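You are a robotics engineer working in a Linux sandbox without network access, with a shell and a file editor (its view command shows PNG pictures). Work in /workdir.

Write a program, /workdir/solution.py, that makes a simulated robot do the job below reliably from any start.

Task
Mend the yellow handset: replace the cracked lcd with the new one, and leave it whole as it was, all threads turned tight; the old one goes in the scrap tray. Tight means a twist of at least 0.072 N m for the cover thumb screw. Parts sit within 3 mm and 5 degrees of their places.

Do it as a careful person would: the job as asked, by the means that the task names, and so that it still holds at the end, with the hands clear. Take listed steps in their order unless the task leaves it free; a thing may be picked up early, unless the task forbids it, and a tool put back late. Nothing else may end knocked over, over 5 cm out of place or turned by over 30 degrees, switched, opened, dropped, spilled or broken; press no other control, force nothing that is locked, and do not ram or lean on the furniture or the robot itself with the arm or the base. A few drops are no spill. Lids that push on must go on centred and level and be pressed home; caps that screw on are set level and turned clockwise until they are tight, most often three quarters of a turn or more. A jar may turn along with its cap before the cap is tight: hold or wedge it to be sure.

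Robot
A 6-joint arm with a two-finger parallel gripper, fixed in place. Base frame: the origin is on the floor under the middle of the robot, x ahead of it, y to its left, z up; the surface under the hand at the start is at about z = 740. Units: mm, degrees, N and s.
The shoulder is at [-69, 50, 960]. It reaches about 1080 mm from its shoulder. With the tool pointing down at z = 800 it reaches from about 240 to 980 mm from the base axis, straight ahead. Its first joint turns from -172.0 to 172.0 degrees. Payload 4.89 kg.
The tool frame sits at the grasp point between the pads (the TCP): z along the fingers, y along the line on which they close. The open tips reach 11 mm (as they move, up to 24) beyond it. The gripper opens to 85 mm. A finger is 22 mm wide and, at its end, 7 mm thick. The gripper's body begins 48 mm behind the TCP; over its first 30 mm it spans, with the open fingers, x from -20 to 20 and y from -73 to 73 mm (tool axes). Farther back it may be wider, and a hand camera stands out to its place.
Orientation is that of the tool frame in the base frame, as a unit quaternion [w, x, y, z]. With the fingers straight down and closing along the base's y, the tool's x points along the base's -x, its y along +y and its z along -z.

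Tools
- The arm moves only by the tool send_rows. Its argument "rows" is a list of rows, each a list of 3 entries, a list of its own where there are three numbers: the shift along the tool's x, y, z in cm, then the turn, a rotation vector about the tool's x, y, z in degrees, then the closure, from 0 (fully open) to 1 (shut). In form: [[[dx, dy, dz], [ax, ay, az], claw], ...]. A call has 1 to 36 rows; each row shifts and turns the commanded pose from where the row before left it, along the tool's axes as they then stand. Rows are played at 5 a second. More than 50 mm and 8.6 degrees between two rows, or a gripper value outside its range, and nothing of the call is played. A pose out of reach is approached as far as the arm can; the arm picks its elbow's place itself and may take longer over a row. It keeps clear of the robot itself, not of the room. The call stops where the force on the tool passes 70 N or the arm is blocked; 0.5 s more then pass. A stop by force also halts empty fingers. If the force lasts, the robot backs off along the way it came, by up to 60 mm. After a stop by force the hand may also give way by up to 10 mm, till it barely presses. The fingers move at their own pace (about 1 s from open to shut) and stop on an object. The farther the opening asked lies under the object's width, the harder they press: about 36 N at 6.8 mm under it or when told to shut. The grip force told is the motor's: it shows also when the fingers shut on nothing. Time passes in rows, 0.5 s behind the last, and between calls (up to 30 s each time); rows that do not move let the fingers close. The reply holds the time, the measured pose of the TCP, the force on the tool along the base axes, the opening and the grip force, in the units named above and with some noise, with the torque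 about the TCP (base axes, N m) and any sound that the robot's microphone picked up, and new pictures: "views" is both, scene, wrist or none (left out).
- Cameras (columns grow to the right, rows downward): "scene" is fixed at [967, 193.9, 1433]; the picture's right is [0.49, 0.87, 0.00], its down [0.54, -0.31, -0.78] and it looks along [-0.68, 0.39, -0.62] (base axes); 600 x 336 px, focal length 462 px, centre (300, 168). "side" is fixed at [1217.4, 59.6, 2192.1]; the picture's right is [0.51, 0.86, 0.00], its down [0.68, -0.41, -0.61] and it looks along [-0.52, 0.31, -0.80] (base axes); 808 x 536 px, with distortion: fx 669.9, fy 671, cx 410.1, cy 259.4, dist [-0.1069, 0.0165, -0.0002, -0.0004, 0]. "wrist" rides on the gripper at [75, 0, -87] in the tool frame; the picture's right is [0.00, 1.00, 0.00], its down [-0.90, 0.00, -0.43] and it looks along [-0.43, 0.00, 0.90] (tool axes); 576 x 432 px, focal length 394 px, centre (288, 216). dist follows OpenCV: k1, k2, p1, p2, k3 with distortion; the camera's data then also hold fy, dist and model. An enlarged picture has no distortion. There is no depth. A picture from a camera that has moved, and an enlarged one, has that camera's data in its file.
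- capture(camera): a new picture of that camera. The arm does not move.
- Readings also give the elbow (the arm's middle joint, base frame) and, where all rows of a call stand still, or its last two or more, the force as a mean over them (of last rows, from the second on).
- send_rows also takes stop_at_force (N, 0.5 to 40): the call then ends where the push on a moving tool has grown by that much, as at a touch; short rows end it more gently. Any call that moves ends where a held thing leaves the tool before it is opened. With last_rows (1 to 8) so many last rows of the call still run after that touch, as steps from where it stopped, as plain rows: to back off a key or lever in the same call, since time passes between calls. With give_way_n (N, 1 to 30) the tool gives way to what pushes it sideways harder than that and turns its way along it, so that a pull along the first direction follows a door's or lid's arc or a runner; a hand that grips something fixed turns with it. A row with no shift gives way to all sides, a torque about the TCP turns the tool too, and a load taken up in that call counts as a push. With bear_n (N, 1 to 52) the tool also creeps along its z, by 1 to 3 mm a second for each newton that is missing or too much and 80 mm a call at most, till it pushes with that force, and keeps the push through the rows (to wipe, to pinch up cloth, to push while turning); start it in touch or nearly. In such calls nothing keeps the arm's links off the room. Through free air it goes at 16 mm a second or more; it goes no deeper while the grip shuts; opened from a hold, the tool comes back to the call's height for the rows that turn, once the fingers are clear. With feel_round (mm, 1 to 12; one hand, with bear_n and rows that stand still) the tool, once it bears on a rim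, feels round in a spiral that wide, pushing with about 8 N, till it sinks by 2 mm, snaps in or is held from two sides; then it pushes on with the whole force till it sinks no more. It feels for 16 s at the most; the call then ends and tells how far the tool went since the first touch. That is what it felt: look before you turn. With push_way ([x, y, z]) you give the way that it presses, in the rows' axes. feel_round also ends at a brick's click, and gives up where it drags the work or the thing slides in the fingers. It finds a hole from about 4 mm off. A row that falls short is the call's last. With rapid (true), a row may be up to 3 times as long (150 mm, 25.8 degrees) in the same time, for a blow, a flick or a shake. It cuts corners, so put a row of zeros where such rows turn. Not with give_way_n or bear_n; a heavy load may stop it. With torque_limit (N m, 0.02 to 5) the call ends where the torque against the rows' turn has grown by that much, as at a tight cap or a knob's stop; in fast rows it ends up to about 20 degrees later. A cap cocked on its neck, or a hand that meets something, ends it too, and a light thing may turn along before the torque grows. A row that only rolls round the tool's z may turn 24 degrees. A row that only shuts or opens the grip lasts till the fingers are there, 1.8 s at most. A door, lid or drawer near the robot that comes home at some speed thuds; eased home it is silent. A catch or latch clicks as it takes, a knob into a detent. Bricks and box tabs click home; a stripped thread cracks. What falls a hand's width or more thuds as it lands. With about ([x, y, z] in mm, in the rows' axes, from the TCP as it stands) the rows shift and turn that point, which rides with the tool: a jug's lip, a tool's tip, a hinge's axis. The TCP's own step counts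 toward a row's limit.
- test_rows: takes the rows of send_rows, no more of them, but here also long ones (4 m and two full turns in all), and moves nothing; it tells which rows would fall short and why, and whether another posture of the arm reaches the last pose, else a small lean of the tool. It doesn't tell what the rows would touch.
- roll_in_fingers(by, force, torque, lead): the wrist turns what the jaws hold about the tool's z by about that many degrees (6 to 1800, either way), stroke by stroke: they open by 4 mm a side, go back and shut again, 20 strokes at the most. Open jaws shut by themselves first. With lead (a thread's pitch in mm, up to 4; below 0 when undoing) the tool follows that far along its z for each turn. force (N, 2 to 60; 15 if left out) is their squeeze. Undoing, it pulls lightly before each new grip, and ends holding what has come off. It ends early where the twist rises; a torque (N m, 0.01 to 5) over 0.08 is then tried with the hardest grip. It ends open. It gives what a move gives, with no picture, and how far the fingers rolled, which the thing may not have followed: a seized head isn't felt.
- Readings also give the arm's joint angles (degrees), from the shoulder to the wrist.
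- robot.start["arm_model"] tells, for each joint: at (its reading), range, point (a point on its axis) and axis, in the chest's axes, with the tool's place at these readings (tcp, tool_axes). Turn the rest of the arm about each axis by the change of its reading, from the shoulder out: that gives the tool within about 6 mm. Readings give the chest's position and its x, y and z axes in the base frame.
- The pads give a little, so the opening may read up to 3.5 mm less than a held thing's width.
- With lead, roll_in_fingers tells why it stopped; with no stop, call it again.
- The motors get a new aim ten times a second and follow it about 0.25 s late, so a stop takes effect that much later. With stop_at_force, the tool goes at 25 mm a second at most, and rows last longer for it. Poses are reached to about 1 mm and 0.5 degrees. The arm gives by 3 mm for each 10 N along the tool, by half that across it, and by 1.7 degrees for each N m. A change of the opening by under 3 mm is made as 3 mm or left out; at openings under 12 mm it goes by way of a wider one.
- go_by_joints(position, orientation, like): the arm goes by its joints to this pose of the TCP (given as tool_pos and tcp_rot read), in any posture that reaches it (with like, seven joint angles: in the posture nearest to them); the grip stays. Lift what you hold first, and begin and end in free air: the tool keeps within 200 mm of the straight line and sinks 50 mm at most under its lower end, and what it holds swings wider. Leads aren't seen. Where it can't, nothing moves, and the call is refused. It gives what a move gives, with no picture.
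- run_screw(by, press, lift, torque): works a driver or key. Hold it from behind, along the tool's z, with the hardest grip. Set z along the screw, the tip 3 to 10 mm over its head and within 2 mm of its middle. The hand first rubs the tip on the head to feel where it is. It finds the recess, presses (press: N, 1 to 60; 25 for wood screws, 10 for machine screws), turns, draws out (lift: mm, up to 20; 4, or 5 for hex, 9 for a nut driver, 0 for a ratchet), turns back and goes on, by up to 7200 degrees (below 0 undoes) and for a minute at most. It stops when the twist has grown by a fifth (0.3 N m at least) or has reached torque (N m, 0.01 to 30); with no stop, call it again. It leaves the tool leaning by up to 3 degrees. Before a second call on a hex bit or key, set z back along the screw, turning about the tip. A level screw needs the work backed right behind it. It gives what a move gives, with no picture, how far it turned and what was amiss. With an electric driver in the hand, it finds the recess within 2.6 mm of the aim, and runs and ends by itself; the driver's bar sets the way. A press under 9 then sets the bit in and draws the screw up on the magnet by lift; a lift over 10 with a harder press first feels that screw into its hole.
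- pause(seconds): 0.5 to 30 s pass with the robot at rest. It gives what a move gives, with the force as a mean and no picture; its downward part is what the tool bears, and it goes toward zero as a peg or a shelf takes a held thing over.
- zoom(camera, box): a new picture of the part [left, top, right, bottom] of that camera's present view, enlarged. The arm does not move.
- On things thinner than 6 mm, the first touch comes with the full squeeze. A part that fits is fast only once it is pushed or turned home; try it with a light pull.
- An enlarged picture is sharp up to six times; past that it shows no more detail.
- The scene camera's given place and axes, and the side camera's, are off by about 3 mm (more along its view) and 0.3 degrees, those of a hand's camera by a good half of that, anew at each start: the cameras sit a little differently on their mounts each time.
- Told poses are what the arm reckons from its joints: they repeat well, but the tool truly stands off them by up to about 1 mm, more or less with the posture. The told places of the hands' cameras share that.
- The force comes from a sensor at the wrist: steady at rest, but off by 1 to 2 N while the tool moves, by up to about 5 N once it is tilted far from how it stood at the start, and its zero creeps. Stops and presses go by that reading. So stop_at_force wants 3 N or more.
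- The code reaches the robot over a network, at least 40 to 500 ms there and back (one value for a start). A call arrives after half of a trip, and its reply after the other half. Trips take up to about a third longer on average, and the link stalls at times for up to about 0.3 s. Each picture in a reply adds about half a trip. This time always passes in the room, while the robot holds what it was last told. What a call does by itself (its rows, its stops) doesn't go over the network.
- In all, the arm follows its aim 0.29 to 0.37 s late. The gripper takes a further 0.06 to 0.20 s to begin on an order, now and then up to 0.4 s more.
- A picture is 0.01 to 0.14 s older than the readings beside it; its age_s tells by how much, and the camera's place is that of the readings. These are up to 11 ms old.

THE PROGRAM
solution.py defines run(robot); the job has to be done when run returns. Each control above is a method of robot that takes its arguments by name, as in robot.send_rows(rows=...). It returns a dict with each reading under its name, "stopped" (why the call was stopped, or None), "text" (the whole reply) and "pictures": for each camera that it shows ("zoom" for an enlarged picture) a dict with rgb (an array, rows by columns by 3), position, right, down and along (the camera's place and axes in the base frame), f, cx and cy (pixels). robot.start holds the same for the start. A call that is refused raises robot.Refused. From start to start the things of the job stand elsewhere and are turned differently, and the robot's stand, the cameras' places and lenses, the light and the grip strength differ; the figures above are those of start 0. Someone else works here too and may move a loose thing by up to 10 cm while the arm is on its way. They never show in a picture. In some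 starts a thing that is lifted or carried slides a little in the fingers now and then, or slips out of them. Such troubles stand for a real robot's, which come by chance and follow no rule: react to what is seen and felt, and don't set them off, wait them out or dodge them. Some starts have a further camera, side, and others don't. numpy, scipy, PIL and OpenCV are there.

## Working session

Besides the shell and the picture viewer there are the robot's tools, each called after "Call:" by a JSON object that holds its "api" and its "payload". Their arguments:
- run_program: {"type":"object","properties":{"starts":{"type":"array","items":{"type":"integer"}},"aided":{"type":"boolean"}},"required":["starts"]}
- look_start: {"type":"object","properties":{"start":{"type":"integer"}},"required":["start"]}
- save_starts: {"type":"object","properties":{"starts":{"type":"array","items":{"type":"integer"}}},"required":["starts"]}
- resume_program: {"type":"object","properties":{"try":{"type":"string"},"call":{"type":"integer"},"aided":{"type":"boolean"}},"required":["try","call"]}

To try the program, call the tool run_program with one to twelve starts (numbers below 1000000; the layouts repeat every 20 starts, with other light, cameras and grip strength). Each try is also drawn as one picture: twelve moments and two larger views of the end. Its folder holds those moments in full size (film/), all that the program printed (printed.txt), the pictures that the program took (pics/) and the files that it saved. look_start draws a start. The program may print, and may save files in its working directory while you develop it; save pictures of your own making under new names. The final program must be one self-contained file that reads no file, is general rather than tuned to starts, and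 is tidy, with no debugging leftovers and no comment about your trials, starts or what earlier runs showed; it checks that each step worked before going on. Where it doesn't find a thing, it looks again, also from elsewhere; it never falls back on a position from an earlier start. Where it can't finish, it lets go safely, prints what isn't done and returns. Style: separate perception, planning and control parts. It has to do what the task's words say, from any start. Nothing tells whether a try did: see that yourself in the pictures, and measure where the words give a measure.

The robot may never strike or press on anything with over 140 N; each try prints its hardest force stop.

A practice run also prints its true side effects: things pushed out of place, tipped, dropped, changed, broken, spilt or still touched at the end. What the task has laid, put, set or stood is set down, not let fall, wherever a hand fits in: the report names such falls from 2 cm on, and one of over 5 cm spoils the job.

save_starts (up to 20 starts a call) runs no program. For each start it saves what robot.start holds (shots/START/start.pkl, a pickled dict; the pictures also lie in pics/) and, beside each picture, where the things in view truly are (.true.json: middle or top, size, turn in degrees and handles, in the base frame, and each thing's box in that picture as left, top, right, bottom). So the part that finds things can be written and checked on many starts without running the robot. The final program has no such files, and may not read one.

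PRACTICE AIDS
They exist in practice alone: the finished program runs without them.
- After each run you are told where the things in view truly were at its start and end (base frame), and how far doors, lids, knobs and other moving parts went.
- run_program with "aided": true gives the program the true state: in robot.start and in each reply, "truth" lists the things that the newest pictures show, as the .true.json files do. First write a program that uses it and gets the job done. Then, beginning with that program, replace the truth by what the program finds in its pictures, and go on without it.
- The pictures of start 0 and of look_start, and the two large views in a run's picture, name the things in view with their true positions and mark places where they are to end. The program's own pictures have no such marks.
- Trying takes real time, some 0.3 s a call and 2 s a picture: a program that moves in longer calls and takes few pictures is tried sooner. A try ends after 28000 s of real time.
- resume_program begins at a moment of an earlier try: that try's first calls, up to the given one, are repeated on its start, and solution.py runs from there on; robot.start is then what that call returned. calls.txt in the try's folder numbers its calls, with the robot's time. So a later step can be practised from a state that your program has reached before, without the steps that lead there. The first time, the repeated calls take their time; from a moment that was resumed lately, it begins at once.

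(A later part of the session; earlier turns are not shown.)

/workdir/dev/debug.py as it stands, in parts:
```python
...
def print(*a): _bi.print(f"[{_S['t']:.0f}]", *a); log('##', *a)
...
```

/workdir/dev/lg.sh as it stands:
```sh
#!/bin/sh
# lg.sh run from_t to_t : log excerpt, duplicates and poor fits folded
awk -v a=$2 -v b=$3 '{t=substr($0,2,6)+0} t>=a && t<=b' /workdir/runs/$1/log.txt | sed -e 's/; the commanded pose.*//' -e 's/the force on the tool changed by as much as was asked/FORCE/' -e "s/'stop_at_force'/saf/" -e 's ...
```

```bash
cd /workdir; dev/lg.sh 017_start0 290 490 | grep -v COLLECT
```

```text
[ 292.8 c151] r13 p=[389.0, 553.8, 867.8] j6=-45.1 F=[-0.2, -0.2, 0.1] Tz=0.0 gap=85.1 ff=0.0
[ 292.8 c152] view v024 wrist
[ 296.2 c153] r13 p=[389.0, 553.8, 867.7] j6=44.9 F=[-0.1, 0.9, 0.0] Tz=-0.01 gap=85.1 ff=0.0
[ 296.2 c154] view v025 wrist
[ 299.6 c155] r13 p=[388.9, 553.9, 867.7] j6=134.9 F=[0.2, -0.1, 0.1] Tz=0.01 gap=85.1 ff=0.1
[ 299.6 c156] view v026 wrist
[ 299.6 c156] > lay_aside back cover
[ 299.6 c156] > locate back cover
[ 303.0 c157] r13 p=[378.1, 554.0, 888.1] j6=48.0 F=[0.2, 0.2, 0.0] Tz=0.01 gap=85.1 ff=0.0
[ 303.0 c158] view v027 wrist
[ 303.0 c158] fit back cover ['v027'] [389.58 554.16 772.53] y0.09 t0.4,-0.6 sup 0.97 seen 0.93
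[ 303.0 c158] fit back cover ['v027'] [389.55 554.11 772.51] y0.09 t0.0,-0.4 sup 0.99 seen 0.93
[ 303.0 c158] < locate [389.55 554.11 772.51] y0.09 t0.0,-0.4 truth [390.0, 555.0, 778.0] y0.0 t0
[ 303.0 c158] > plan_grip back cover [389.55 554.11 772.51] y0.09 t0.0,-0.4 0.0389814536073786
[ 303.0 c158] < plan_grip Grip([ 0. 0. 22.52] y-0.00 t0.0,-0.0 w56 o67) truth [390.0, 555.0, 778.0] y0.0 t0
[ 303.0 c158] > pick back cover Grip([ 0. 0. 22.52] y-0.00 t0.0,-0.0 w56 o67)
[ 305.0 c159] r4 p=[389.7, 553.9, 824.9] j6=47.5 F=[0.4, -0.1, 0.6] Tz=0.01 gap=67.3 ff=0.1
[ 305.0 c159] > confirm back cover
[ 305.0 c160] view v028 wrist
[ 305.0 c160] fit back cover ['v028'] [389.61 554.06 773.08] y0.13 t0.1,-0.5 sup 0.93 seen 0.93
[ 305.0 c160] < confirm [389.61 554.06 773.08] y0.13 t0.1,-0.5 truth [390.0, 555.0, 778.0] y0.0 t0
[ 305.0 c160] > settle [389.29 554.01 809.59] y0.13 t0.1,-0.5
[ 306.2 c161] r2 p=[389.7, 553.5, 808.8] j6=47.5 F=[-0.3, 0.0, 0.4] Tz=0.01 gap=67.3 ff=0.1
[ 307.1 c162] r1 p=[389.6, 553.9, 810.3] j6=46.9 F=[0.0, -0.1, 0.3] Tz=0.02 gap=67.3 ff=0.0
[ 307.9 c163] r1 p=[388.6, 554.2, 809.2] j6=47.5 F=[0.2, 0.1, 0.3] Tz=0.01 gap=67.3 ff=0.0
[ 308.8 c164] r1 p=[389.3, 554.0, 810.0] j6=47.5 F=[0.2, 0.0, 0.1] Tz=0.01 gap=67.3 ff=0.1
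[ 311.5 c165] r10 {saf: 4} p=[389.8, 553.9, 794.4] j6=47.5 F=[0.0, 0.3, 0.7] Tz=0.01 gap=67.3 ff=0.0
[ 313.4 c166] r1 p=[389.5, 554.6, 795.0] j6=47.5 F=[0.0, 0.5, 0.7] Tz=0.0 gap=56.0 ff=21.0
[ 315.3 c167] r6 {saf: 15} p=[389.5, 554.4, 810.9] j6=47.5 F=[-0.3, 0.2, 0.1] Tz=0.0 gap=56.0 ff=21.3
[ 315.3 c167] > check_load
[ 315.3 c168] view v029 wrist
[ 315.3 c168] fit back cover ['v029'] [389.29 553. 789.34] y0.06 t0.2,0.0 sup 0.96 seen 0.71
[ 315.3 c168] < check_load [ 0.6 -1.54 21.48] y-0.06 t-0.2,0.5 
[ 315.3 c168] > plan_spot back cover [ 0.6 -1.54 21.48] y-0.06 t-0.2,0.5 [389.07 552.81 789.42] y0.06 t0.1,0.0
[ 315.3 c168] < plan_spot [381.47 446.24 740.13] y0.04 t0.0,0.0 truth [390.0, 554.0, 794.0] y0.0 t0
[ 315.3 c168] > set_down [381.47 446.24 740.13] y0.04 t0.0,0.0 740.1310996805819
[ 317.7 c169] r8 p=[381.7, 447.2, 810.5] j6=40.4 F=[0.4, 1.1, -0.4] Tz=0.01 gap=56.0 ff=20.7
[ 317.7 c169] > check_load
[ 317.7 c170] view v030 wrist
[ 317.7 c170] fit back cover ['v030'] [381.46 446.01 788.63] y0.11 t0.3,-0.0 sup 0.96 seen 0.71
[ 317.7 c170] < check_load [ 0.58 -1.5 21.52] y-0.12 t-0.3,0.5 
[ 318.7 c171] r1 p=[381.7, 447.4, 810.4] j6=40.4 F=[0.5, 1.0, -0.3] Tz=0.01 gap=56.0 ff=20.8
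[ 323.0 c172] r21 {saf: 3.5} p=[382.3, 448.0, 762.1] j6=40.4 F=[0.2, 0.0, 0.7] Tz=0.01 gap=56.0 ff=21.2 stopped in row 19: FORCE
[ 323.0 c172] > let_go
[ 324.6 c173] r1 p=[382.5, 448.1, 762.4] j6=40.5 F=[0.3, -0.1, 0.6] Tz=0.02 gap=67.3 ff=0.1
[ 325.9 c174] r3 p=[382.2, 447.6, 792.5] j6=40.5 F=[0.1, -0.6, 0.3] Tz=0.0 gap=67.3 ff=0.1
[ 325.9 c174] < set_down True 
[ 331.4 c175] r24 p=[390.0, 553.4, 865.9] j6=-135.4 F=[0.3, 0.1, 0.8] Tz=0.0 gap=85.1 ff=0.1
[ 331.4 c176] view v031 wrist
[ 334.8 c177] r13 p=[389.9, 553.4, 865.9] j6=-45.4 F=[0.2, -0.4, 0.0] Tz=0.0 gap=85.1 ff=0.0
[ 334.8 c178] view v032 wrist
[ 338.1 c179] r13 p=[389.8, 553.5, 865.9] j6=44.6 F=[0.1, 0.8, 0.0] Tz=0.0 gap=85.1 ff=0.1
[ 338.1 c180] view v033 wrist
[ 341.6 c181] r13 p=[389.8, 553.6, 866.0] j6=134.7 F=[0.1, -0.2, -0.6] Tz=0.02 gap=85.1 ff=0.0
[ 341.6 c182] view v034 wrist
[ 341.6 c182] > lay_aside chassis
[ 341.6 c182] > locate chassis
[ 344.9 c183] r13 p=[378.3, 553.5, 883.9] j6=47.8 F=[0.4, 0.4, 0.5] Tz=0.0 gap=85.1 ff=0.1
[ 344.9 c184] view v035 wrist
[ 344.9 c184] fit chassis ['v035'] [389.44 554.15 762.91] y0.15 t0.3,-0.6 sup 0.87 seen 0.80
[ 346.6 c185] r4 p=[378.7, 509.0, 884.0] j6=44.9 F=[-0.6, 0.3, 0.1] Tz=0.0 gap=85.1 ff=0.1
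[ 346.6 c186] view v036 wrist
[ 348.4 c187] r5 p=[377.4, 598.6, 883.8] j6=50.6 F=[0.1, -0.1, -0.1] Tz=0.0 gap=85.1 ff=0.1
[ 348.4 c188] view v037 wrist
[ 348.4 c188] fit chassis ['v036', 'v037'] [389.06 553.94 763.08] y0.10 t0.2,-0.4 sup 0.81 seen 0.47
[ 348.4 c188] fit chassis ['v036', 'v037'] [389.06 553.95 763.08] y0.10 t0.2,-0.4 sup 0.81 seen 0.47
[ 348.4 c188] fit chassis ['v036', 'v037'] [386.36 551.98 768.52] y0.74 t0.7,1.7 sup 0.56 seen 0.47
[ 348.4 c188] fit chassis ['v036', 'v037'] [389.06 553.95 763.08] y0.10 t0.2,-0.4 sup 0.81 seen 0.47
[ 348.4 c188] fit chassis ['v036', 'v037'] [383.67 559.62 779.04] y-0.40 t2.3,1.3 sup 0.53 seen 0.45
[ 348.4 c188] < locate [389.06 553.94 763.08] y0.10 t0.2,-0.4 truth [390.0, 554.0, 768.0] y0.0 t0
[ 348.4 c188] > plan_grip chassis [389.06 553.94 763.08] y0.10 t0.2,-0.4 0.03898145360737847
[ 348.4 c188] < plan_grip Grip([ 0. 0. 23.02] y-0.00 t0.0,-0.0 w56 o67) truth [390.0, 554.0, 768.0] y0.0 t0
[ 348.4 c188] > pick chassis Grip([ 0. 0. 23.02] y-0.00 t0.0,-0.0 w56 o67)
[ 352.0 c189] r4 p=[389.1, 553.2, 816.0] j6=47.1 F=[0.5, 0.9, 0.6] Tz=0.0 gap=67.3 ff=0.1
[ 352.0 c189] > confirm chassis
[ 352.0 c190] view v038 wrist
[ 352.0 c190] fit chassis ['v038'] [388.77 553.7 763.22] y0.14 t0.2,-0.5 sup 0.84 seen 0.80
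[ 352.0 c190] < confirm [388.77 553.7 763.22] y0.14 t0.2,-0.5 truth [390.0, 554.0, 768.0] y0.0 t0
[ 352.0 c190] > settle [388.43 553.59 800.23] y0.14 t0.2,-0.5
[ 353.2 c191] r2 p=[389.1, 553.4, 799.9] j6=47.3 F=[-0.3, 0.2, 0.3] Tz=0.0 gap=67.3 ff=0.0
[ 354.1 c192] r1 p=[388.9, 553.6, 799.9] j6=47.3 F=[-0.4, 0.4, 0.1] Tz=0.01 gap=67.3 ff=0.1
[ 355.0 c193] r1 p=[388.0, 553.9, 799.9] j6=47.4 F=[0.3, 0.3, 0.8] Tz=0.02 gap=67.3 ff=0.2
[ 355.9 c194] r1 p=[388.1, 552.7, 800.7] j6=47.3 F=[0.2, 0.4, 0.5] Tz=0.0 gap=67.3 ff=0.1
[ 358.3 c195] r9 {saf: 4} p=[388.2, 552.8, 786.4] j6=47.3 F=[-0.4, 0.3, 0.1] Tz=0.02 gap=67.3 ff=0.1
[ 360.2 c196] r1 p=[388.3, 554.8, 787.3] j6=47.3 F=[-1.4, 4.0, 1.6] Tz=-0.02 gap=56.0 ff=21.7
[ 361.6 c197] r8 {saf: 15} p=[388.1, 554.4, 789.0] j6=47.3 F=[-0.3, 4.6, -1.8] Tz=-0.01 gap=56.0 ff=20.5 stopped in row 4: FORCE
[ 361.6 c197] ## While taking off the chassis: the chassis is caught.
[ 361.6 c197] > make_safe
[ 361.6 c197] > plan_spot chassis [-0.23 -1.29 24.08] y-0.02 t0.3,0.1 [388.57 553.35 764.91] y0.14 t0.3,-0.5
[ 361.6 c197] < plan_spot [381.54 354.24 740.13] y0.04 t0.0,0.0 truth [390.0, 554.0, 768.0] y0.0 t0
[ 361.6 c197] > set_down [381.54 354.24 740.13] y0.04 t0.0,0.0 740.1310996805819
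[ 365.1 c198] r14 p=[382.5, 354.9, 787.2] j6=31.3 F=[-0.1, 0.4, -0.1] Tz=0.02 gap=56.0 ff=21.0 heard: pop
[ 365.1 c198] > check_load
[ 365.1 c199] view v039 wrist
[ 365.1 c199] fit chassis ['v039'] [381.69 353.7 762.18] y0.32 t0.6,2.2 sup 0.84 seen 0.65
[ 365.1 c199] < check_load [ 0.84 -1.35 24.77] y-0.14 t-0.5,2.0 
[ 366.1 c200] r1 p=[382.1, 355.1, 787.1] j6=32.1 F=[-0.3, 0.3, -0.8] Tz=0.01 gap=56.0 ff=20.8
[ 369.0 c201] r15 {saf: 3.5} p=[382.3, 355.5, 767.5] j6=32.1 F=[-0.2, 0.0, -0.4] Tz=0.01 gap=56.0 ff=20.8 stopped in row 12: FORCE
[ 369.0 c201] > let_go
[ 370.1 c202] r1 p=[382.3, 355.6, 767.3] j6=32.1 F=[0.1, 0.0, 0.2] Tz=0.02 gap=67.3 ff=0.0
[ 371.4 c203] r3 p=[381.1, 355.0, 797.5] j6=32.2 F=[0.1, 0.5, 0.0] Tz=-0.01 gap=67.3 ff=0.0
[ 371.4 c203] < set_down True 
[ 371.4 c203] > lay_aside chassis
[ 371.4 c203] > locate chassis
[ 373.3 c204] r4 p=[371.7, 353.7, 863.1] j6=31.4 F=[0.5, 0.3, 0.3] Tz=-0.01 gap=85.1 ff=0.0
[ 373.3 c205] view v040 wrist
[ 373.3 c205] fit chassis ['v040'] [383.54 354.22 742.38] y0.19 t-0.1,-0.4 sup 0.95 seen 0.80
[ 375.0 c206] r4 p=[374.2, 308.6, 862.7] j6=26.1 F=[-0.4, 0.3, 0.4] Tz=0.02 gap=85.1 ff=0.1
[ 375.0 c207] view v041 wrist
[ 376.8 c208] r5 p=[373.2, 398.3, 862.9] j6=35.8 F=[-0.1, 0.1, 0.4] Tz=0.03 gap=85.1 ff=0.1
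[ 376.8 c209] view v042 wrist
[ 376.8 c209] fit chassis ['v041', 'v042'] [383.61 354.53 742.29] y0.15 t-0.2,-0.4 sup 0.85 seen 0.47
[ 376.8 c209] fit chassis ['v041', 'v042'] [378.99 350.88 751.93] y1.49 t0.0,3.4 sup 0.60 seen 0.46
[ 376.8 c209] fit chassis ['v041', 'v042'] [379.44 359.55 756.62] y0.21 t1.6,-0.2 sup 0.62 seen 0.45
[ 376.8 c209] fit chassis ['v041', 'v042'] [379.45 359.56 756.63] y0.21 t1.5,-0.2 sup 0.62 seen 0.45
[ 376.8 c209] fit chassis ['v041', 'v042'] [378.33 362.84 765.97] y1.50 t3.0,-3.4 sup 0.53 seen 0.51
[ 376.8 c209] < locate [383.61 354.53 742.29] y0.15 t-0.2,-0.4 truth [385.0, 355.0, 747.0] y0.0 t0
[ 376.8 c209] > plan_grip chassis [383.61 354.53 742.29] y0.15 t-0.2,-0.4 0.3780921082835631
[ 376.8 c209] < plan_grip Grip([ 0. 0. 23.02] y-0.00 t0.0,-0.0 w56 o67) truth [385.0, 355.0, 747.0] y0.0 t0
[ 376.8 c209] > pick chassis Grip([ 0. 0. 23.02] y-0.00 t0.0,-0.0 w56 o67)
[ 382.4 c210] r4 p=[384.2, 353.9, 794.8] j6=31.2 F=[-0.1, 0.9, 0.5] Tz=0.01 gap=67.3 ff=0.0
[ 382.4 c210] > confirm chassis
[ 382.4 c211] view v043 wrist
[ 382.4 c211] fit chassis ['v043'] [383.52 353.81 742.48] y0.19 t-0.2,-0.4 sup 0.92 seen 0.80
[ 382.4 c211] < confirm [383.52 353.81 742.48] y0.19 t-0.2,-0.4 truth [385.0, 355.0, 747.0] y0.0 t0
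[ 382.4 c211] > settle [383.27 353.95 779.5 ] y0.19 t-0.2,-0.4
[ 383.6 c212] r2 p=[383.6, 353.0, 779.5] j6=31.1 F=[0.0, 0.3, 0.3] Tz=0.01 gap=67.3 ff=0.1
[ 384.5 c213] r1 p=[384.0, 354.0, 779.6] j6=31.2 F=[-0.1, -0.1, 0.1] Tz=0.03 gap=67.3 ff=0.1
[ 385.3 c214] r1 p=[383.4, 354.2, 779.7] j6=31.3 F=[-0.4, -0.3, 0.4] Tz=0.02 gap=67.3 ff=0.1
[ 387.8 c215] r9 {saf: 4} p=[383.3, 354.1, 765.3] j6=31.3 F=[0.3, 0.2, 0.4] Tz=0.01 gap=67.3 ff=0.0
[ 389.7 c216] r1 p=[383.3, 354.1, 765.4] j6=31.3 F=[0.7, 0.2, 0.9] Tz=0.0 gap=56.0 ff=21.5
[ 391.8 c217] r7 {saf: 15} p=[383.3, 354.2, 786.5] j6=31.3 F=[0.3, 0.6, -0.8] Tz=0.0 gap=56.0 ff=21.3
[ 391.8 c217] > check_load
[ 391.8 c218] view v044 wrist
[ 391.8 c218] fit chassis ['v044'] [383.11 352.81 763.03] y0.36 t0.5,-0.1 sup 0.94 seen 0.60
[ 391.8 c218] < check_load [ 0.27 -1.43 23.2 ] y-0.02 t-0.8,0.2 
[ 391.8 c218] > plan_spot chassis [ 0.27 -1.43 23.2 ] y-0.02 t-0.8,0.2 [383.18 352.63 763.31] y0.37 t0.5,-0.2
[ 391.8 c218] < plan_spot [381.54 354.24 740.13] y0.04 t0.0,0.0 truth [385.0, 354.0, 768.0] y0.0 t0
[ 391.8 c218] > set_down [381.54 354.24 740.13] y0.04 t0.0,0.0 740.1310996805819
[ 393.2 c219] r3 p=[382.8, 355.6, 786.8] j6=31.6 F=[0.0, 0.9, -0.7] Tz=0.0 gap=56.0 ff=20.6
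[ 393.2 c219] > check_load
[ 393.2 c220] view v045 wrist
[ 393.2 c220] fit chassis ['v045'] [382.6 353.89 763.44] y0.37 t0.4,0.2 sup 0.93 seen 0.60
[ 393.2 c220] < check_load [ 0.26 -1.42 23.21] y-0.02 t-1.1,0.2 
[ 394.5 c221] r1 p=[382.7, 355.5, 786.8] j6=31.6 F=[0.1, 0.8, -0.6] Tz=0.0 gap=56.0 ff=21.5
[ 397.4 c222] r15 {saf: 3.5} p=[383.0, 355.5, 765.9] j6=31.6 F=[-0.2, 0.0, 0.9] Tz=0.02 gap=56.0 ff=21.3 stopped in row 12: FORCE
[ 397.4 c222] > let_go
[ 398.4 c223] r1 p=[383.1, 355.6, 765.9] j6=31.7 F=[0.1, 0.3, 0.4] Tz=0.01 gap=67.3 ff=0.1
[ 399.7 c224] r3 p=[382.4, 355.9, 795.6] j6=31.8 F=[0.1, 0.5, -0.3] Tz=0.01 gap=67.3 ff=0.1
[ 399.7 c224] < set_down True 
[ 405.2 c225] r24 p=[389.9, 554.3, 854.5] j6=-135.0 F=[0.4, 0.1, -0.1] Tz=0.0 gap=85.1 ff=0.0
[ 405.2 c226] view v046 wrist
[ 408.6 c227] r13 p=[389.7, 554.4, 854.7] j6=-45.3 F=[-0.3, -0.4, -0.1] Tz=0.02 gap=85.1 ff=0.0
[ 408.6 c228] view v047 wrist
[ 412.0 c229] r13 p=[390.1, 554.1, 854.7] j6=44.7 F=[0.2, -0.1, 0.6] Tz=0.02 gap=85.1 ff=0.1
[ 412.0 c230] view v048 wrist
[ 415.4 c231] r13 p=[390.1, 554.1, 854.7] j6=134.5 F=[-0.1, 0.1, 0.7] Tz=0.0 gap=85.1 ff=0.2
[ 415.4 c232] view v049 wrist
[ 415.4 c232] > lay_aside main board
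[ 415.4 c232] > locate main board
[ 418.8 c233] r13 p=[378.8, 554.5, 873.6] j6=47.9 F=[0.8, 0.3, -0.2] Tz=0.01 gap=85.1 ff=0.2
[ 418.8 c234] view v050 wrist
[ 418.8 c234] fit main board ['v050'] [389.17 553.57 769.31] y0.34 t0.2,0.5 sup 0.86 seen 0.86
[ 420.2 c235] r3 p=[380.6, 511.0, 873.6] j6=45.0 F=[0.2, 0.5, 0.5] Tz=0.01 gap=85.1 ff=0.1
[ 420.2 c236] view v051 wrist
[ 422.0 c237] r5 p=[380.1, 601.4, 873.5] j6=50.2 F=[-0.2, 0.2, 0.2] Tz=0.02 gap=85.1 ff=0.1
[ 422.0 c238] view v052 wrist
[ 422.0 c238] fit main board ['v051', 'v052'] [389.54 553.45 768.96] y0.35 t0.1,0.3 sup 0.88 seen 0.83
[ 422.0 c238] fit main board ['v051', 'v052'] [389.47 553.48 769.13] y0.30 t0.1,0.4 sup 0.87 seen 0.83
[ 422.0 c238] fit main board ['v051', 'v052'] [389.54 553.44 768.96] y0.35 t0.1,0.3 sup 0.88 seen 0.83
[ 422.0 c238] < locate [389.54 553.45 768.96] y0.35 t0.1,0.3 truth [390.0, 554.0, 769.0] y0.0 t0
[ 422.0 c238] > plan_grip main board [389.54 553.45 768.96] y0.35 t0.1,0.3 0.038981453607378425
[ 422.0 c238] < plan_grip Grip([ 0. 0. 20.87] y-0.00 t0.0,-0.0 w46 o57) truth [390.0, 554.0, 769.0] y0.0 t0
[ 422.0 c238] > pick main board Grip([ 0. 0. 20.87] y-0.00 t0.0,-0.0 w46 o57)
[ 425.8 c239] r4 p=[390.1, 553.3, 820.0] j6=46.6 F=[0.4, 0.3, 0.8] Tz=0.02 gap=57.2 ff=0.0
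[ 425.8 c239] > confirm main board
[ 425.8 c240] view v053 wrist
[ 425.8 c240] fit main board ['v053'] [389.63 553.48 768.56] y0.32 t0.1,0.4 sup 0.86 seen 0.86
[ 425.8 c240] < confirm [389.63 553.48 768.56] y0.32 t0.1,0.4 truth [390.0, 554.0, 769.0] y0.0 t0
[ 425.8 c240] > settle [389.86 553.43 803.43] y0.32 t0.1,0.4
[ 427.2 c241] r3 p=[390.2, 553.5, 803.1] j6=46.7 F=[0.1, 0.5, 0.8] Tz=0.02 gap=57.2 ff=0.1
[ 428.1 c242] r1 p=[390.2, 553.5, 803.2] j6=46.7 F=[-0.2, 0.4, 0.8] Tz=0.02 gap=57.2 ff=0.0
[ 428.9 c243] r1 p=[390.2, 553.4, 803.2] j6=46.7 F=[0.1, 0.1, 0.9] Tz=0.02 gap=57.2 ff=0.0
[ 431.4 c244] r9 {saf: 4} p=[389.5, 553.0, 789.1] j6=46.6 F=[0.2, 0.2, -0.1] Tz=0.03 gap=57.2 ff=0.0
[ 433.3 c245] r1 p=[389.6, 554.3, 789.6] j6=46.7 F=[-1.1, 3.8, 2.0] Tz=-0.01 gap=46.0 ff=21.2
[ 435.4 c246] r7 {saf: 15} p=[389.6, 553.0, 810.6] j6=46.6 F=[0.1, 0.6, -0.4] Tz=0.0 gap=46.0 ff=21.6
[ 435.4 c246] > check_load
[ 435.4 c247] view v054 wrist
[ 435.4 c247] fit main board ['v054'] [389.69 551.62 788.99] y-0.02 t-0.3,0.3 sup 0.80 seen 0.81
[ 435.4 c247] < check_load [-0.12 -1.4 21.29] y0.45 t0.2,-0.3 
[ 435.4 c247] > plan_spot main board [-0.12 -1.4 21.29] y0.45 t0.2,-0.3 [389.56 551.56 789.31] y0.01 t-0.3,0.2
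[ 435.4 c247] < plan_spot [229.48 438.14 740.13] y0.04 t0.0,0.0 truth [390.0, 552.0, 790.0] y0.0 t0
[ 435.4 c247] > set_down [229.48 438.14 740.13] y0.04 t0.0,0.0 740.1310996805819
[ 438.9 c248] r13 p=[230.8, 438.7, 784.5] j6=51.1 F=[0.2, 0.4, 0.2] Tz=0.02 gap=46.0 ff=21.0
[ 438.9 c248] > check_load
[ 438.9 c249] view v055 wrist
[ 438.9 c249] fit main board ['v055'] [231.04 437.32 762.72] y0.50 t0.1,-0.0 sup 0.87 seen 0.81
[ 438.9 c249] < check_load [-0.21 -1.51 21.28] y0.42 t0.0,-0.5 
[ 439.9 c250] r1 p=[230.9, 438.6, 784.3] j6=51.1 F=[0.2, 0.3, 0.1] Tz=0.0 gap=46.0 ff=21.8
[ 443.2 c251] r15 {saf: 3.5} p=[231.0, 439.1, 762.2] j6=51.1 F=[-0.4, 0.4, 1.4] Tz=0.03 gap=46.0 ff=21.4 stopped in row 14: FORCE
[ 443.2 c251] > let_go
[ 444.5 c252] r1 p=[231.0, 439.0, 762.2] j6=51.1 F=[-0.1, 0.2, 0.8] Tz=0.01 gap=57.2 ff=0.1
[ 445.7 c253] r3 p=[231.0, 438.6, 791.8] j6=51.1 F=[0.6, 0.3, 0.2] Tz=-0.01 gap=57.2 ff=0.1
[ 445.7 c253] < set_down True 
[ 451.2 c254] r24 p=[411.8, 553.8, 850.9] j6=-135.3 F=[0.2, -0.3, 0.5] Tz=0.01 gap=85.1 ff=0.1
[ 451.2 c255] view v056 wrist
[ 454.6 c256] r13 p=[412.3, 553.6, 851.1] j6=-45.2 F=[0.2, 0.2, 0.4] Tz=0.01 gap=85.1 ff=0.0
[ 454.6 c257] view v057 wrist
[ 458.0 c258] r13 p=[412.3, 553.7, 850.4] j6=44.4 F=[0.3, 0.0, 0.2] Tz=-0.01 gap=85.1 ff=0.0
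[ 458.0 c259] view v058 wrist
[ 461.4 c260] r13 p=[412.5, 553.7, 850.7] j6=134.6 F=[0.1, 0.3, 0.2] Tz=0.01 gap=85.1 ff=0.1
[ 461.4 c261] view v059 wrist
[ 461.4 c261] > scrap_old_lcd
[ 461.4 c261] > locate scrap tray
[ 464.8 c262] r13 p=[578.6, 670.1, 862.7] j6=42.8 F=[-0.3, 0.3, -0.4] Tz=0.0 gap=85.1 ff=0.0
[ 464.8 c263] view v060 wrist
[ 464.8 c263] fit scrap tray ['v060'] [589.52 669.04 741.01] y0.09 t0.1,0.1 sup 1.00 seen 0.76
[ 464.8 c263] fit scrap tray ['v060'] [589.62 669.03 740.87] y0.07 t0.1,0.0 sup 1.00 seen 0.76
[ 464.8 c263] < locate [589.62 669.03 740.87] y0.07 t0.1,0.0 truth [590.0, 670.0, 752.0] y0.0 t0
[ 464.8 c263] > locate old LCD
[ 467.0 c264] r7 p=[400.5, 553.5, 871.3] j6=46.2 F=[0.0, 0.1, 0.2] Tz=-0.01 gap=85.1 ff=0.1
[ 467.0 c265] view v061 wrist
[ 467.0 c265] fit old LCD ['v061'] [411.96 554.36 763.83] y0.20 t0.8,-1.0 sup 1.00 seen 0.81
[ 468.7 c266] r4 p=[403.0, 506.3, 870.9] j6=43.0 F=[0.4, 0.8, 0.4] Tz=0.02 gap=85.1 ff=0.0
[ 468.7 c267] view v062 wrist
[ 470.5 c268] r5 p=[402.3, 596.8, 871.0] j6=48.7 F=[0.1, -0.1, -0.1] Tz=-0.01 gap=85.1 ff=0.0
[ 470.5 c269] view v063 wrist
[ 470.5 c269] fit old LCD ['v062', 'v063'] [416.2 555.93 754.81] y3.18 t5.4,-6.3 sup 0.56 seen 0.70
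[ 470.5 c269] fit old LCD ['v062', 'v063'] [420.17 548.43 747.35] y5.28 t9.7,-10.5 sup 0.52 seen 0.70
[ 470.5 c269] fit old LCD ['v062', 'v063'] [416.22 557.85 754.91] y-1.88 t-3.6,-5.0 sup 0.55 seen 0.70
[ 470.5 c269] fit old LCD ['v062', 'v063'] [420.16 548.43 747.36] y5.28 t9.7,-10.5 sup 0.52 seen 0.70
[ 470.5 c269] fit old LCD ['v062', 'v063'] [411.6 554.31 763.99] y0.23 t0.3,-0.5 sup 1.00 seen 0.59
[ 470.5 c269] fit old LCD ['v062', 'v063'] [418.14 549.9 751.15] y3.71 t6.7,-8.1 sup 0.53 seen 0.70
[ 470.5 c269] fit old LCD ['v062', 'v063'] [411.59 554.31 763.99] y0.22 t0.3,-0.5 sup 1.00 seen 0.59
[ 470.5 c269] fit old LCD ['v062', 'v063'] [401.27 547.58 782.16] y0.21 t0.4,-0.2 sup 0.61 seen 0.59
[ 470.5 c269] fit old LCD ['v062', 'v063'] [401.98 559.72 780.87] y0.19 t-0.2,0.0 sup 0.61 seen 0.59
[ 470.5 c269] < locate [411.6 554.31 763.99] y0.23 t0.3,-0.5 truth [413.0, 555.0, 765.0] y0.0 t0
[ 470.5 c269] > plan_grip old LCD [411.6 554.31 763.99] y0.23 t0.3,-0.5 0.03898145360738353
[ 470.5 c269] < plan_grip Grip([ 0. 0. 23.44] y-0.00 t0.0,-0.0 w40 o51) truth [413.0, 555.0, 765.0] y0.0 t0
[ 470.5 c269] > pick old LCD Grip([ 0. 0. 23.44] y-0.00 t0.0,-0.0 w40 o51)
[ 474.1 c270] r4 p=[412.4, 552.9, 817.1] j6=45.4 F=[0.1, 0.2, 0.5] Tz=0.01 gap=51.1 ff=0.1
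[ 474.1 c270] > confirm old LCD
[ 474.1 c271] view v064 wrist
[ 474.1 c271] fit old LCD ['v064'] [411.83 554.21 763.9 ] y0.15 t0.3,-0.5 sup 1.00 seen 0.81
[ 474.1 c271] < confirm [411.83 554.21 763.9 ] y0.15 t0.3,-0.5 truth [413.0, 555.0, 765.0] y0.0 t0
[ 474.1 c271] > settle [411.52 554. 801.34] y0.15 t0.3,-0.5
[ 475.6 c272] r3 p=[412.2, 552.8, 800.5] j6=45.4 F=[0.4, 0.4, 0.4] Tz=0.02 gap=51.1 ff=0.0
[ 476.4 c273] r1 p=[411.8, 554.4, 801.6] j6=45.5 F=[0.7, 0.2, 0.2] Tz=0.0 gap=51.1 ff=0.0
[ 477.3 c274] r1 p=[411.7, 554.3, 801.5] j6=46.0 F=[0.7, 0.4, 0.3] Tz=0.0 gap=51.1 ff=0.1
[ 478.2 c275] r1 p=[411.7, 554.3, 801.5] j6=46.0 F=[0.7, 0.4, 0.2] Tz=-0.01 gap=51.1 ff=0.1
[ 480.9 c276] r10 {saf: 4} p=[411.5, 554.0, 786.9] j6=46.0 F=[-0.2, 0.2, 0.3] Tz=0.03 gap=51.1 ff=0.1
[ 482.8 c277] r1 p=[411.6, 554.2, 787.1] j6=45.5 F=[0.1, 0.5, 0.1] Tz=0.01 gap=40.1 ff=21.7
[ 485.1 c278] r8 {saf: 15} p=[411.6, 554.1, 812.3] j6=45.5 F=[0.6, 0.4, 0.2] Tz=0.0 gap=40.1 ff=20.8
[ 485.1 c278] > check_load
[ 485.1 c279] view v065 wrist
[ 485.1 c279] fit old LCD ['v065'] [410.9 552.8 790.07] y0.00 t0.5,-1.1 sup 0.58 seen 0.47
[ 485.1 c279] fit old LCD ['v065'] [418.51 553.79 783.03] y0.27 t0.2,13.2 sup 0.50 seen 0.41
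[ 485.1 c279] fit old LCD ['v065'] [417.88 553.73 783.97] y0.22 t0.2,14.1 sup 0.51 seen 0.41
[ 485.1 c279] fit old LCD ['v065'] [418.59 553.84 783.04] y0.19 t0.3,13.7 sup 0.50 seen 0.41
[ 485.1 c279] fit old LCD ['v065'] [411.15 552.81 789.82] y0.02 t0.5,-0.7 sup 0.56 seen 0.47
[ 485.1 c279] fit old LCD ['v065'] [418.46 553.83 783.23] y0.16 t0.3,13.9 sup 0.50 seen 0.41
[ 485.1 c279] fit old LCD ['v065'] [416. 553.47 786.21] y0.37 t0.1,14.2 sup 0.50 seen 0.41
[ 485.1 c279] fit old LCD ['v065'] [410.9 552.8 790.03] y0.02 t0.5,-1.4 sup 0.58 seen 0.48
[ 485.1 c279] < check_load [ 0.98 -1.47 22.17] y0.32 t-0.0,-1.0 
[ 485.1 c279] > plan_scrap_place [ 0.98 -1.47 22.17] y0.32 t-0.0,-1.0 0.02811775861314324
[ 485.1 c279] ## Not done, from scrapping the old LCD on: there is no place in the scrap tray that the hand can reach.
[ 488.2 c280] r6 p=[411.2, 553.7, 912.3] j6=45.5 F=[-0.1, 0.5, 0.4] Tz=0.02 gap=40.1 ff=21.5
```

```bash
cd /workdir/runs; grep -r -o "heard: [a-z ,]*" --include=*.txt . | sort | uniq -c; for s in 0 2 3 9; do echo == $s; grep -h "< check_load" 017_start$s/log.txt | cut -c1-100 | tr '\n' ';' | sed 's/< check_load//g; s/  */ /g'; echo; done
```

```text
      1 ./012_start0/printed.txt:heard: thud 
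      1 ./017_start0/log.txt:heard: pop
      1 ./017_start9/log.txt:heard: pop stopped in row 
== 0
[ 68.4 c39] [-0.33 -1.46 23.05] y179.68 t-0.2,-1.5 ;[ 70.5 c41] [-0.24 -1.54 22.95] y179.70 t-0.5,-1.7 ;[ 315.3 c168] [ 0.6 -1.54 21.48] y-0.06 t-0.2,0.5 ;[ 317.7 c170] [ 0.58 -1.5 21.52] y-0.12 t-0.3,0.5 ;[ 365.1 c199] [ 0.84 -1.35 24.77] y-0.14 t-0.5,2.0 ;[ 391.8 c218] [ 0.27 -1.43 23.2 ] y-0.02 t-0.8,0.2 ;[ 393.2 c220] [ 0.26 -1.42 23.21] y-0.02 t-1.1,0.2 ;[ 435.4 c247] [-0.12 -1.4 21.29] y0.45 t0.2,-0.3 ;[ 438.9 c249] [-0.21 -1.51 21.28] y0.42 t0.0,-0.5 ;[ 485.1 c279] [ 0.98 -1.47 22.17] y0.32 t-0.0,-1.0 ;
== 2
[ 102.8 c59] [-0.3 0.34 23.94] y-0.07 t0.5,-0.3 ;[ 104.8 c61] [-0.08 0.35 23.67] y0.14 t0.6,-0.1 ;[ 371.3 c191] [ 0.43 0.35 22.99] y0.03 t0.1,0.6 ;[ 374.0 c193] [ 0.41 0.35 23. ] y0.05 t0.0,0.6 ;[ 419.8 c220] [ 0.64 0.39 23.04] y-0.06 t-0.3,0.5 ;[ 423.2 c222] [ 0.65 0.39 23.05] y-0.06 t-0.2,0.5 ;[ 461.2 c243] [-0.16 0.46 20.72] y0.10 t-0.1,0.0 ;[ 464.9 c245] [-0.12 0.42 20.64] y0.11 t-0.2,0.1 ;[ 508.8 c271] [ 3.18 0.36 15.96] y-0.43 t0.4,17.1 ;[ 512.9 c273] [ 3.72 0.35 15.34] y-0.42 t0.4,17.1 ;[ 521.6 c278] [ 1.6 0.45 20.43] y-0.03 t0.2,0.6 ;
== 3
[ 342.9 c166] [-0.04 -0.88 22.55] y0.36 t0.0,0.5 ;[ 345.7 c168] [-0.05 -0.87 22.6 ] y0.36 t-0.1,0.5 ;[ 393.1 c196] [ 0.88 -0.86 22.35] y-0.03 t0.2,0.4 ;[ 396.8 c198] [ 1.02 -0.91 22.21] y-0.05 t0.3,0.5 ;[ 405.9 c204] [ 1.01 -0.91 22.24] y-0.04 t0.3,0.5 ;[ 414.1 c209] [ 1.02 -0.92 22.23] y-0.06 t0.3,0.5 ;[ 458.9 c236] [-0.23 -0.64 21.72] y-0.27 t-0.8,-0.1 ;
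== 9
[ 58.8 c32] [ 2.41 0.37 22.51] y0.05 t-0.1,0.7 ;[ 61.3 c34] [ 2.48 0.38 22.4 ] y0.08 t-0.1,0.7 ;[ 312.4 c161] [ 1.44 0.35 22.66] y0.00 t-0.2,0.6 ;[ 316.0 c163] [ 1.44 0.37 22.67] y0.01 t-0.3,0.6 ;[ 363.8 c192] [ 0.93 0.32 23.01] y0.13 t0.3,0.6 ;[ 413.2 c223] [ 1.05 0.53 21.29] y0.22 t-0.2,-0.1 ;[ 417.0 c225] [ 1.01 0.41 21.27] y0.25 t-0.5,-0.3 ;[ 460.7 c251] [ 2.9 0.45 21.33] y0.35 t0.1,-1.2 ;[ 464.0 c253] [ 3.21 0.46 20.79] y0.39 t0.0,0.5 ;[ 502.4 c274] [ 1.66 0.37 21.99] y0.23 t-0.1,0.3 ;[ 506.9 c276] [ 1.25 0.42 22.6 ] y0.45 t-0.3,0.1 ;[ 595.5 c340] [ 0.11 0.38 22.88] y0.03 t-0.1,0.3 ;[ 597.1 c342] [ 0.02 0.41 23.02] y0.07 t-0.3,0.4 ;
```

```bash
cd /workdir; for s in 2 3 9; do echo == $s; t=$(grep "> pick chassis" runs/017_start$s/log.txt | head -1 | cut -c2-7); dev/lg.sh 017_start$s $t $(python -c "print($t+22)") | grep -v "fit \|view" | tail -n +3| head -24; done
```

```text
== 2
[ 405.5 c211] > plan_grip chassis [438.19 556.41 762.11] y-0.01 t0.7,-0.4 -0.16922820358285987
[ 405.5 c211] < plan_grip Grip([ 0. 0. 23.02] y-0.00 t0.0,-0.0 w56 o67) truth [440.0, 555.0, 768.0] y0.0 t0
[ 405.5 c211] > pick chassis Grip([ 0. 0. 23.02] y-0.00 t0.0,-0.0 w56 o67)
[ 409.9 c212] r4 p=[438.0, 555.8, 814.3] j6=43.9 F=[1.5, -0.4, 0.0] Tz=-0.02 gap=67.2 ff=0.0
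[ 409.9 c212] > confirm chassis
[ 409.9 c213] < confirm [438.45 556.08 762.27] y-0.14 t0.6,-0.5 truth [440.0, 555.0, 768.0] y0.0 t0
[ 409.9 c213] > settle [438.13 555.67 799.28] y-0.14 t0.6,-0.5
[ 411.4 c214] r2 p=[438.2, 556.0, 798.5] j6=43.9 F=[0.5, -0.1, 0.5] Tz=-0.05 gap=67.2 ff=0.1
[ 412.4 c215] r1 p=[438.4, 555.0, 799.7] j6=44.5 F=[0.5, -0.5, 0.2] Tz=-0.02 gap=67.2 ff=0.1
[ 413.4 c216] r1 p=[437.9, 555.7, 799.6] j6=44.5 F=[0.1, -0.5, 0.5] Tz=-0.01 gap=67.2 ff=0.0
[ 416.0 c217] r9 {saf: 4} p=[438.2, 556.2, 785.2] j6=44.5 F=[0.7, 0.0, 0.3] Tz=-0.01 gap=67.2 ff=0.0
[ 417.4 c218] r1 p=[438.4, 555.6, 785.5] j6=44.5 F=[0.7, -4.4, 2.8] Tz=0.01 gap=56.1 ff=21.7
[ 419.8 c219] r8 {saf: 15} p=[438.1, 555.7, 811.9] j6=44.4 F=[0.4, 0.0, -1.0] Tz=-0.03 gap=56.1 ff=20.7
[ 419.8 c219] > check_load
[ 419.8 c220] < check_load [ 0.64 0.39 23.04] y-0.06 t-0.3,0.5 
[ 419.8 c220] > plan_spot chassis [ 0.64 0.39 23.04] y-0.06 t-0.3,0.5 [437.6 556.36 788.86] y-0.16 t1.0,0.1
[ 419.8 c220] < plan_spot [619.01 555.53 739.34] y-0.17 t0.0,0.0 truth [440.0, 556.0, 795.0] y0.0 t1
[ 419.8 c220] > set_down [619.01 555.53 739.34] y-0.17 t0.0,0.0 739.3369162889323
[ 423.2 c221] r12 p=[619.4, 555.4, 793.7] j6=35.3 F=[0.2, -0.2, -0.8] Tz=-0.01 gap=56.1 ff=20.4
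[ 423.2 c221] > check_load
[ 423.2 c222] < check_load [ 0.65 0.39 23.05] y-0.06 t-0.2,0.5 
[ 424.7 c223] r1 p=[619.0, 555.6, 793.7] j6=35.3 F=[-0.3, 0.1, -0.7] Tz=-0.01 gap=56.1 ff=20.8
== 3
[ 377.5 c186] > plan_grip chassis [103.43 754.2 762.93] y-44.96 t1.1,-0.4 -45.01434161443655
[ 377.5 c186] < plan_grip Grip([ 0. 0. 23.02] y-0.00 t0.0,-0.0 w56 o67) truth [103.0, 753.0, 768.0] y-45.0 t0
[ 377.5 c186] > pick chassis Grip([ 0. 0. 23.02] y-0.00 t0.0,-0.0 w56 o67)
[ 381.4 c187] r4 p=[103.8, 753.5, 815.7] j6=121.7 F=[0.4, 0.0, -0.1] Tz=0.01 gap=67.1 ff=0.1
[ 381.4 c187] > confirm chassis
[ 381.4 c188] < confirm [103.06 754.04 763.02] y-44.94 t0.9,-0.4 truth [103.0, 753.0, 768.0] y-45.0 t0
[ 381.4 c188] > settle [102.43 753.82 800.03] y-44.94 t0.9,-0.4
[ 382.9 c189] r2 p=[103.2, 754.0, 800.1] j6=121.9 F=[-0.1, -0.2, 0.0] Tz=0.0 gap=67.1 ff=0.0
[ 383.9 c190] r1 p=[103.3, 753.9, 799.7] j6=121.9 F=[0.0, -0.3, 0.0] Tz=0.01 gap=67.1 ff=0.1
[ 384.9 c191] r1 p=[101.8, 754.1, 799.8] j6=122.0 F=[0.1, -0.2, -0.1] Tz=0.01 gap=67.1 ff=0.1
[ 385.9 c192] r1 p=[102.6, 753.2, 800.6] j6=121.9 F=[0.0, 0.0, -0.2] Tz=0.01 gap=67.1 ff=0.0
[ 388.7 c193] r10 {saf: 4} p=[103.4, 753.9, 785.5] j6=121.9 F=[-0.1, -0.4, 0.2] Tz=0.01 gap=67.1 ff=0.1
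[ 390.7 c194] r1 p=[102.5, 753.2, 785.7] j6=121.9 F=[-1.8, -2.2, 0.9] Tz=0.0 gap=56.0 ff=20.7
[ 393.1 c195] r8 {saf: 15} p=[103.2, 754.3, 812.2] j6=121.8 F=[0.3, -0.3, -1.4] Tz=0.0 gap=56.0 ff=20.7
[ 393.1 c195] > check_load
[ 393.1 c196] < check_load [ 0.88 -0.86 22.35] y-0.03 t0.2,0.4 
[ 393.1 c196] > plan_spot chassis [ 0.88 -0.86 22.35] y-0.03 t0.2,0.4 [102.42 754.47 789.83] y-44.99 t0.9,-0.1
[ 393.1 c196] < plan_spot [-91.98 778.55 739.84] y-45.01 t0.0,0.0 truth [103.0, 755.0, 795.0] y-45.0 t0
[ 393.1 c196] > set_down [-91.98 778.55 739.84] y-45.01 t0.0,0.0 739.8376116289994
[ 396.8 c197] r13 p=[-89.6, 779.9, 784.5] j6=136.3 F=[0.1, -0.6, -0.7] Tz=0.02 gap=56.0 ff=21.3
[ 396.8 c197] > check_load
[ 396.8 c198] < check_load [ 1.02 -0.91 22.21] y-0.05 t0.3,0.5 
[ 398.0 c199] r1 p=[-89.5, 779.8, 784.7] j6=136.4 F=[0.2, -0.3, -0.7] Tz=0.01 gap=56.0 ff=21.5
== 9
[ 346.8 c181] > plan_grip chassis [604.35 461.56 763.21] y-89.91 t0.4,-0.7 -90.07615644541528
[ 346.8 c181] < plan_grip Grip([ 0. 0. 23.02] y-0.00 t0.0,-0.0 w56 o67) truth [605.0, 460.0, 768.0] y-90.0 t0
[ 346.8 c181] > pick chassis Grip([ 0. 0. 23.02] y-0.00 t0.0,-0.0 w56 o67)
[ 350.4 c182] r4 p=[604.0, 462.0, 815.7] j6=120.0 F=[-0.4, -0.1, -0.1] Tz=0.0 gap=66.8 ff=0.1
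[ 350.4 c182] > confirm chassis
[ 350.4 c183] < confirm [603.86 461.91 763.44] y-89.95 t0.3,-0.5 truth [605.0, 460.0, 768.0] y-90.0 t0
[ 350.4 c183] > settle [603.65 462.26 800.45] y-89.95 t0.3,-0.5
[ 351.9 c184] r2 p=[603.6, 461.9, 799.8] j6=120.0 F=[-0.6, 0.2, 0.0] Tz=0.01 gap=66.8 ff=0.1
[ 352.9 c185] r1 p=[603.3, 462.8, 799.6] j6=119.6 F=[-0.2, -0.1, -0.5] Tz=0.0 gap=66.8 ff=0.1
[ 353.9 c186] r1 p=[603.7, 461.7, 800.9] j6=119.5 F=[-0.2, 0.1, -0.6] Tz=-0.01 gap=66.8 ff=0.1
[ 354.8 c187] r1 p=[603.5, 462.6, 801.0] j6=119.5 F=[-0.1, 0.0, -0.8] Tz=0.0 gap=66.8 ff=0.1
[ 357.4 c188] r9 {saf: 4} p=[603.5, 462.7, 785.5] j6=119.5 F=[0.2, 0.1, -0.4] Tz=0.01 gap=66.8 ff=0.1
[ 358.7 c189] r1 p=[604.9, 462.5, 786.3] j6=119.6 F=[2.2, 1.3, -0.5] Tz=0.0 gap=56.0 ff=29.9
[ 360.2 c190] r8 {saf: 15} p=[604.4, 462.2, 788.7] j6=119.6 F=[0.8, 0.0, -1.2] Tz=0.01 gap=56.0 ff=29.2 heard: pop stopped in row 4: FORCE
[ 360.2 c190] ## While taking off the chassis: the chassis is caught.
[ 360.2 c190] > make_safe
[ 360.2 c190] > plan_spot chassis [-0.39 -1.23 22.86] y0.11 t0.2,-0.0 [603.4 461.65 765.83] y-89.95 t0.4,-0.4
[ 360.2 c190] < plan_spot [484.07 301.47 740.72] y-90.08 t0.0,0.0 truth [605.0, 460.0, 768.0] y-90.0 t0
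[ 360.2 c190] > set_down [484.07 301.47 740.72] y-90.08 t0.0,0.0 740.7246385130649
[ 363.8 c191] r14 p=[484.6, 302.4, 786.0] j6=110.3 F=[-0.2, 0.0, -0.6] Tz=0.01 gap=56.0 ff=29.7
[ 363.8 c191] > check_load
[ 363.8 c192] < check_load [ 0.93 0.32 23.01] y0.13 t0.3,0.6 
[ 365.0 c193] r1 p=[483.2, 300.8, 786.1] j6=110.5 F=[0.0, -0.2, -0.8] Tz=0.0 gap=56.0 ff=29.9
[ 367.8 c194] r15 {saf: 3.5} p=[483.4, 300.9, 765.2] j6=110.5 F=[-0.2, 0.5, -0.4] Tz=0.0 gap=56.0 ff=30.1 stopped in row 11: FORCE
```

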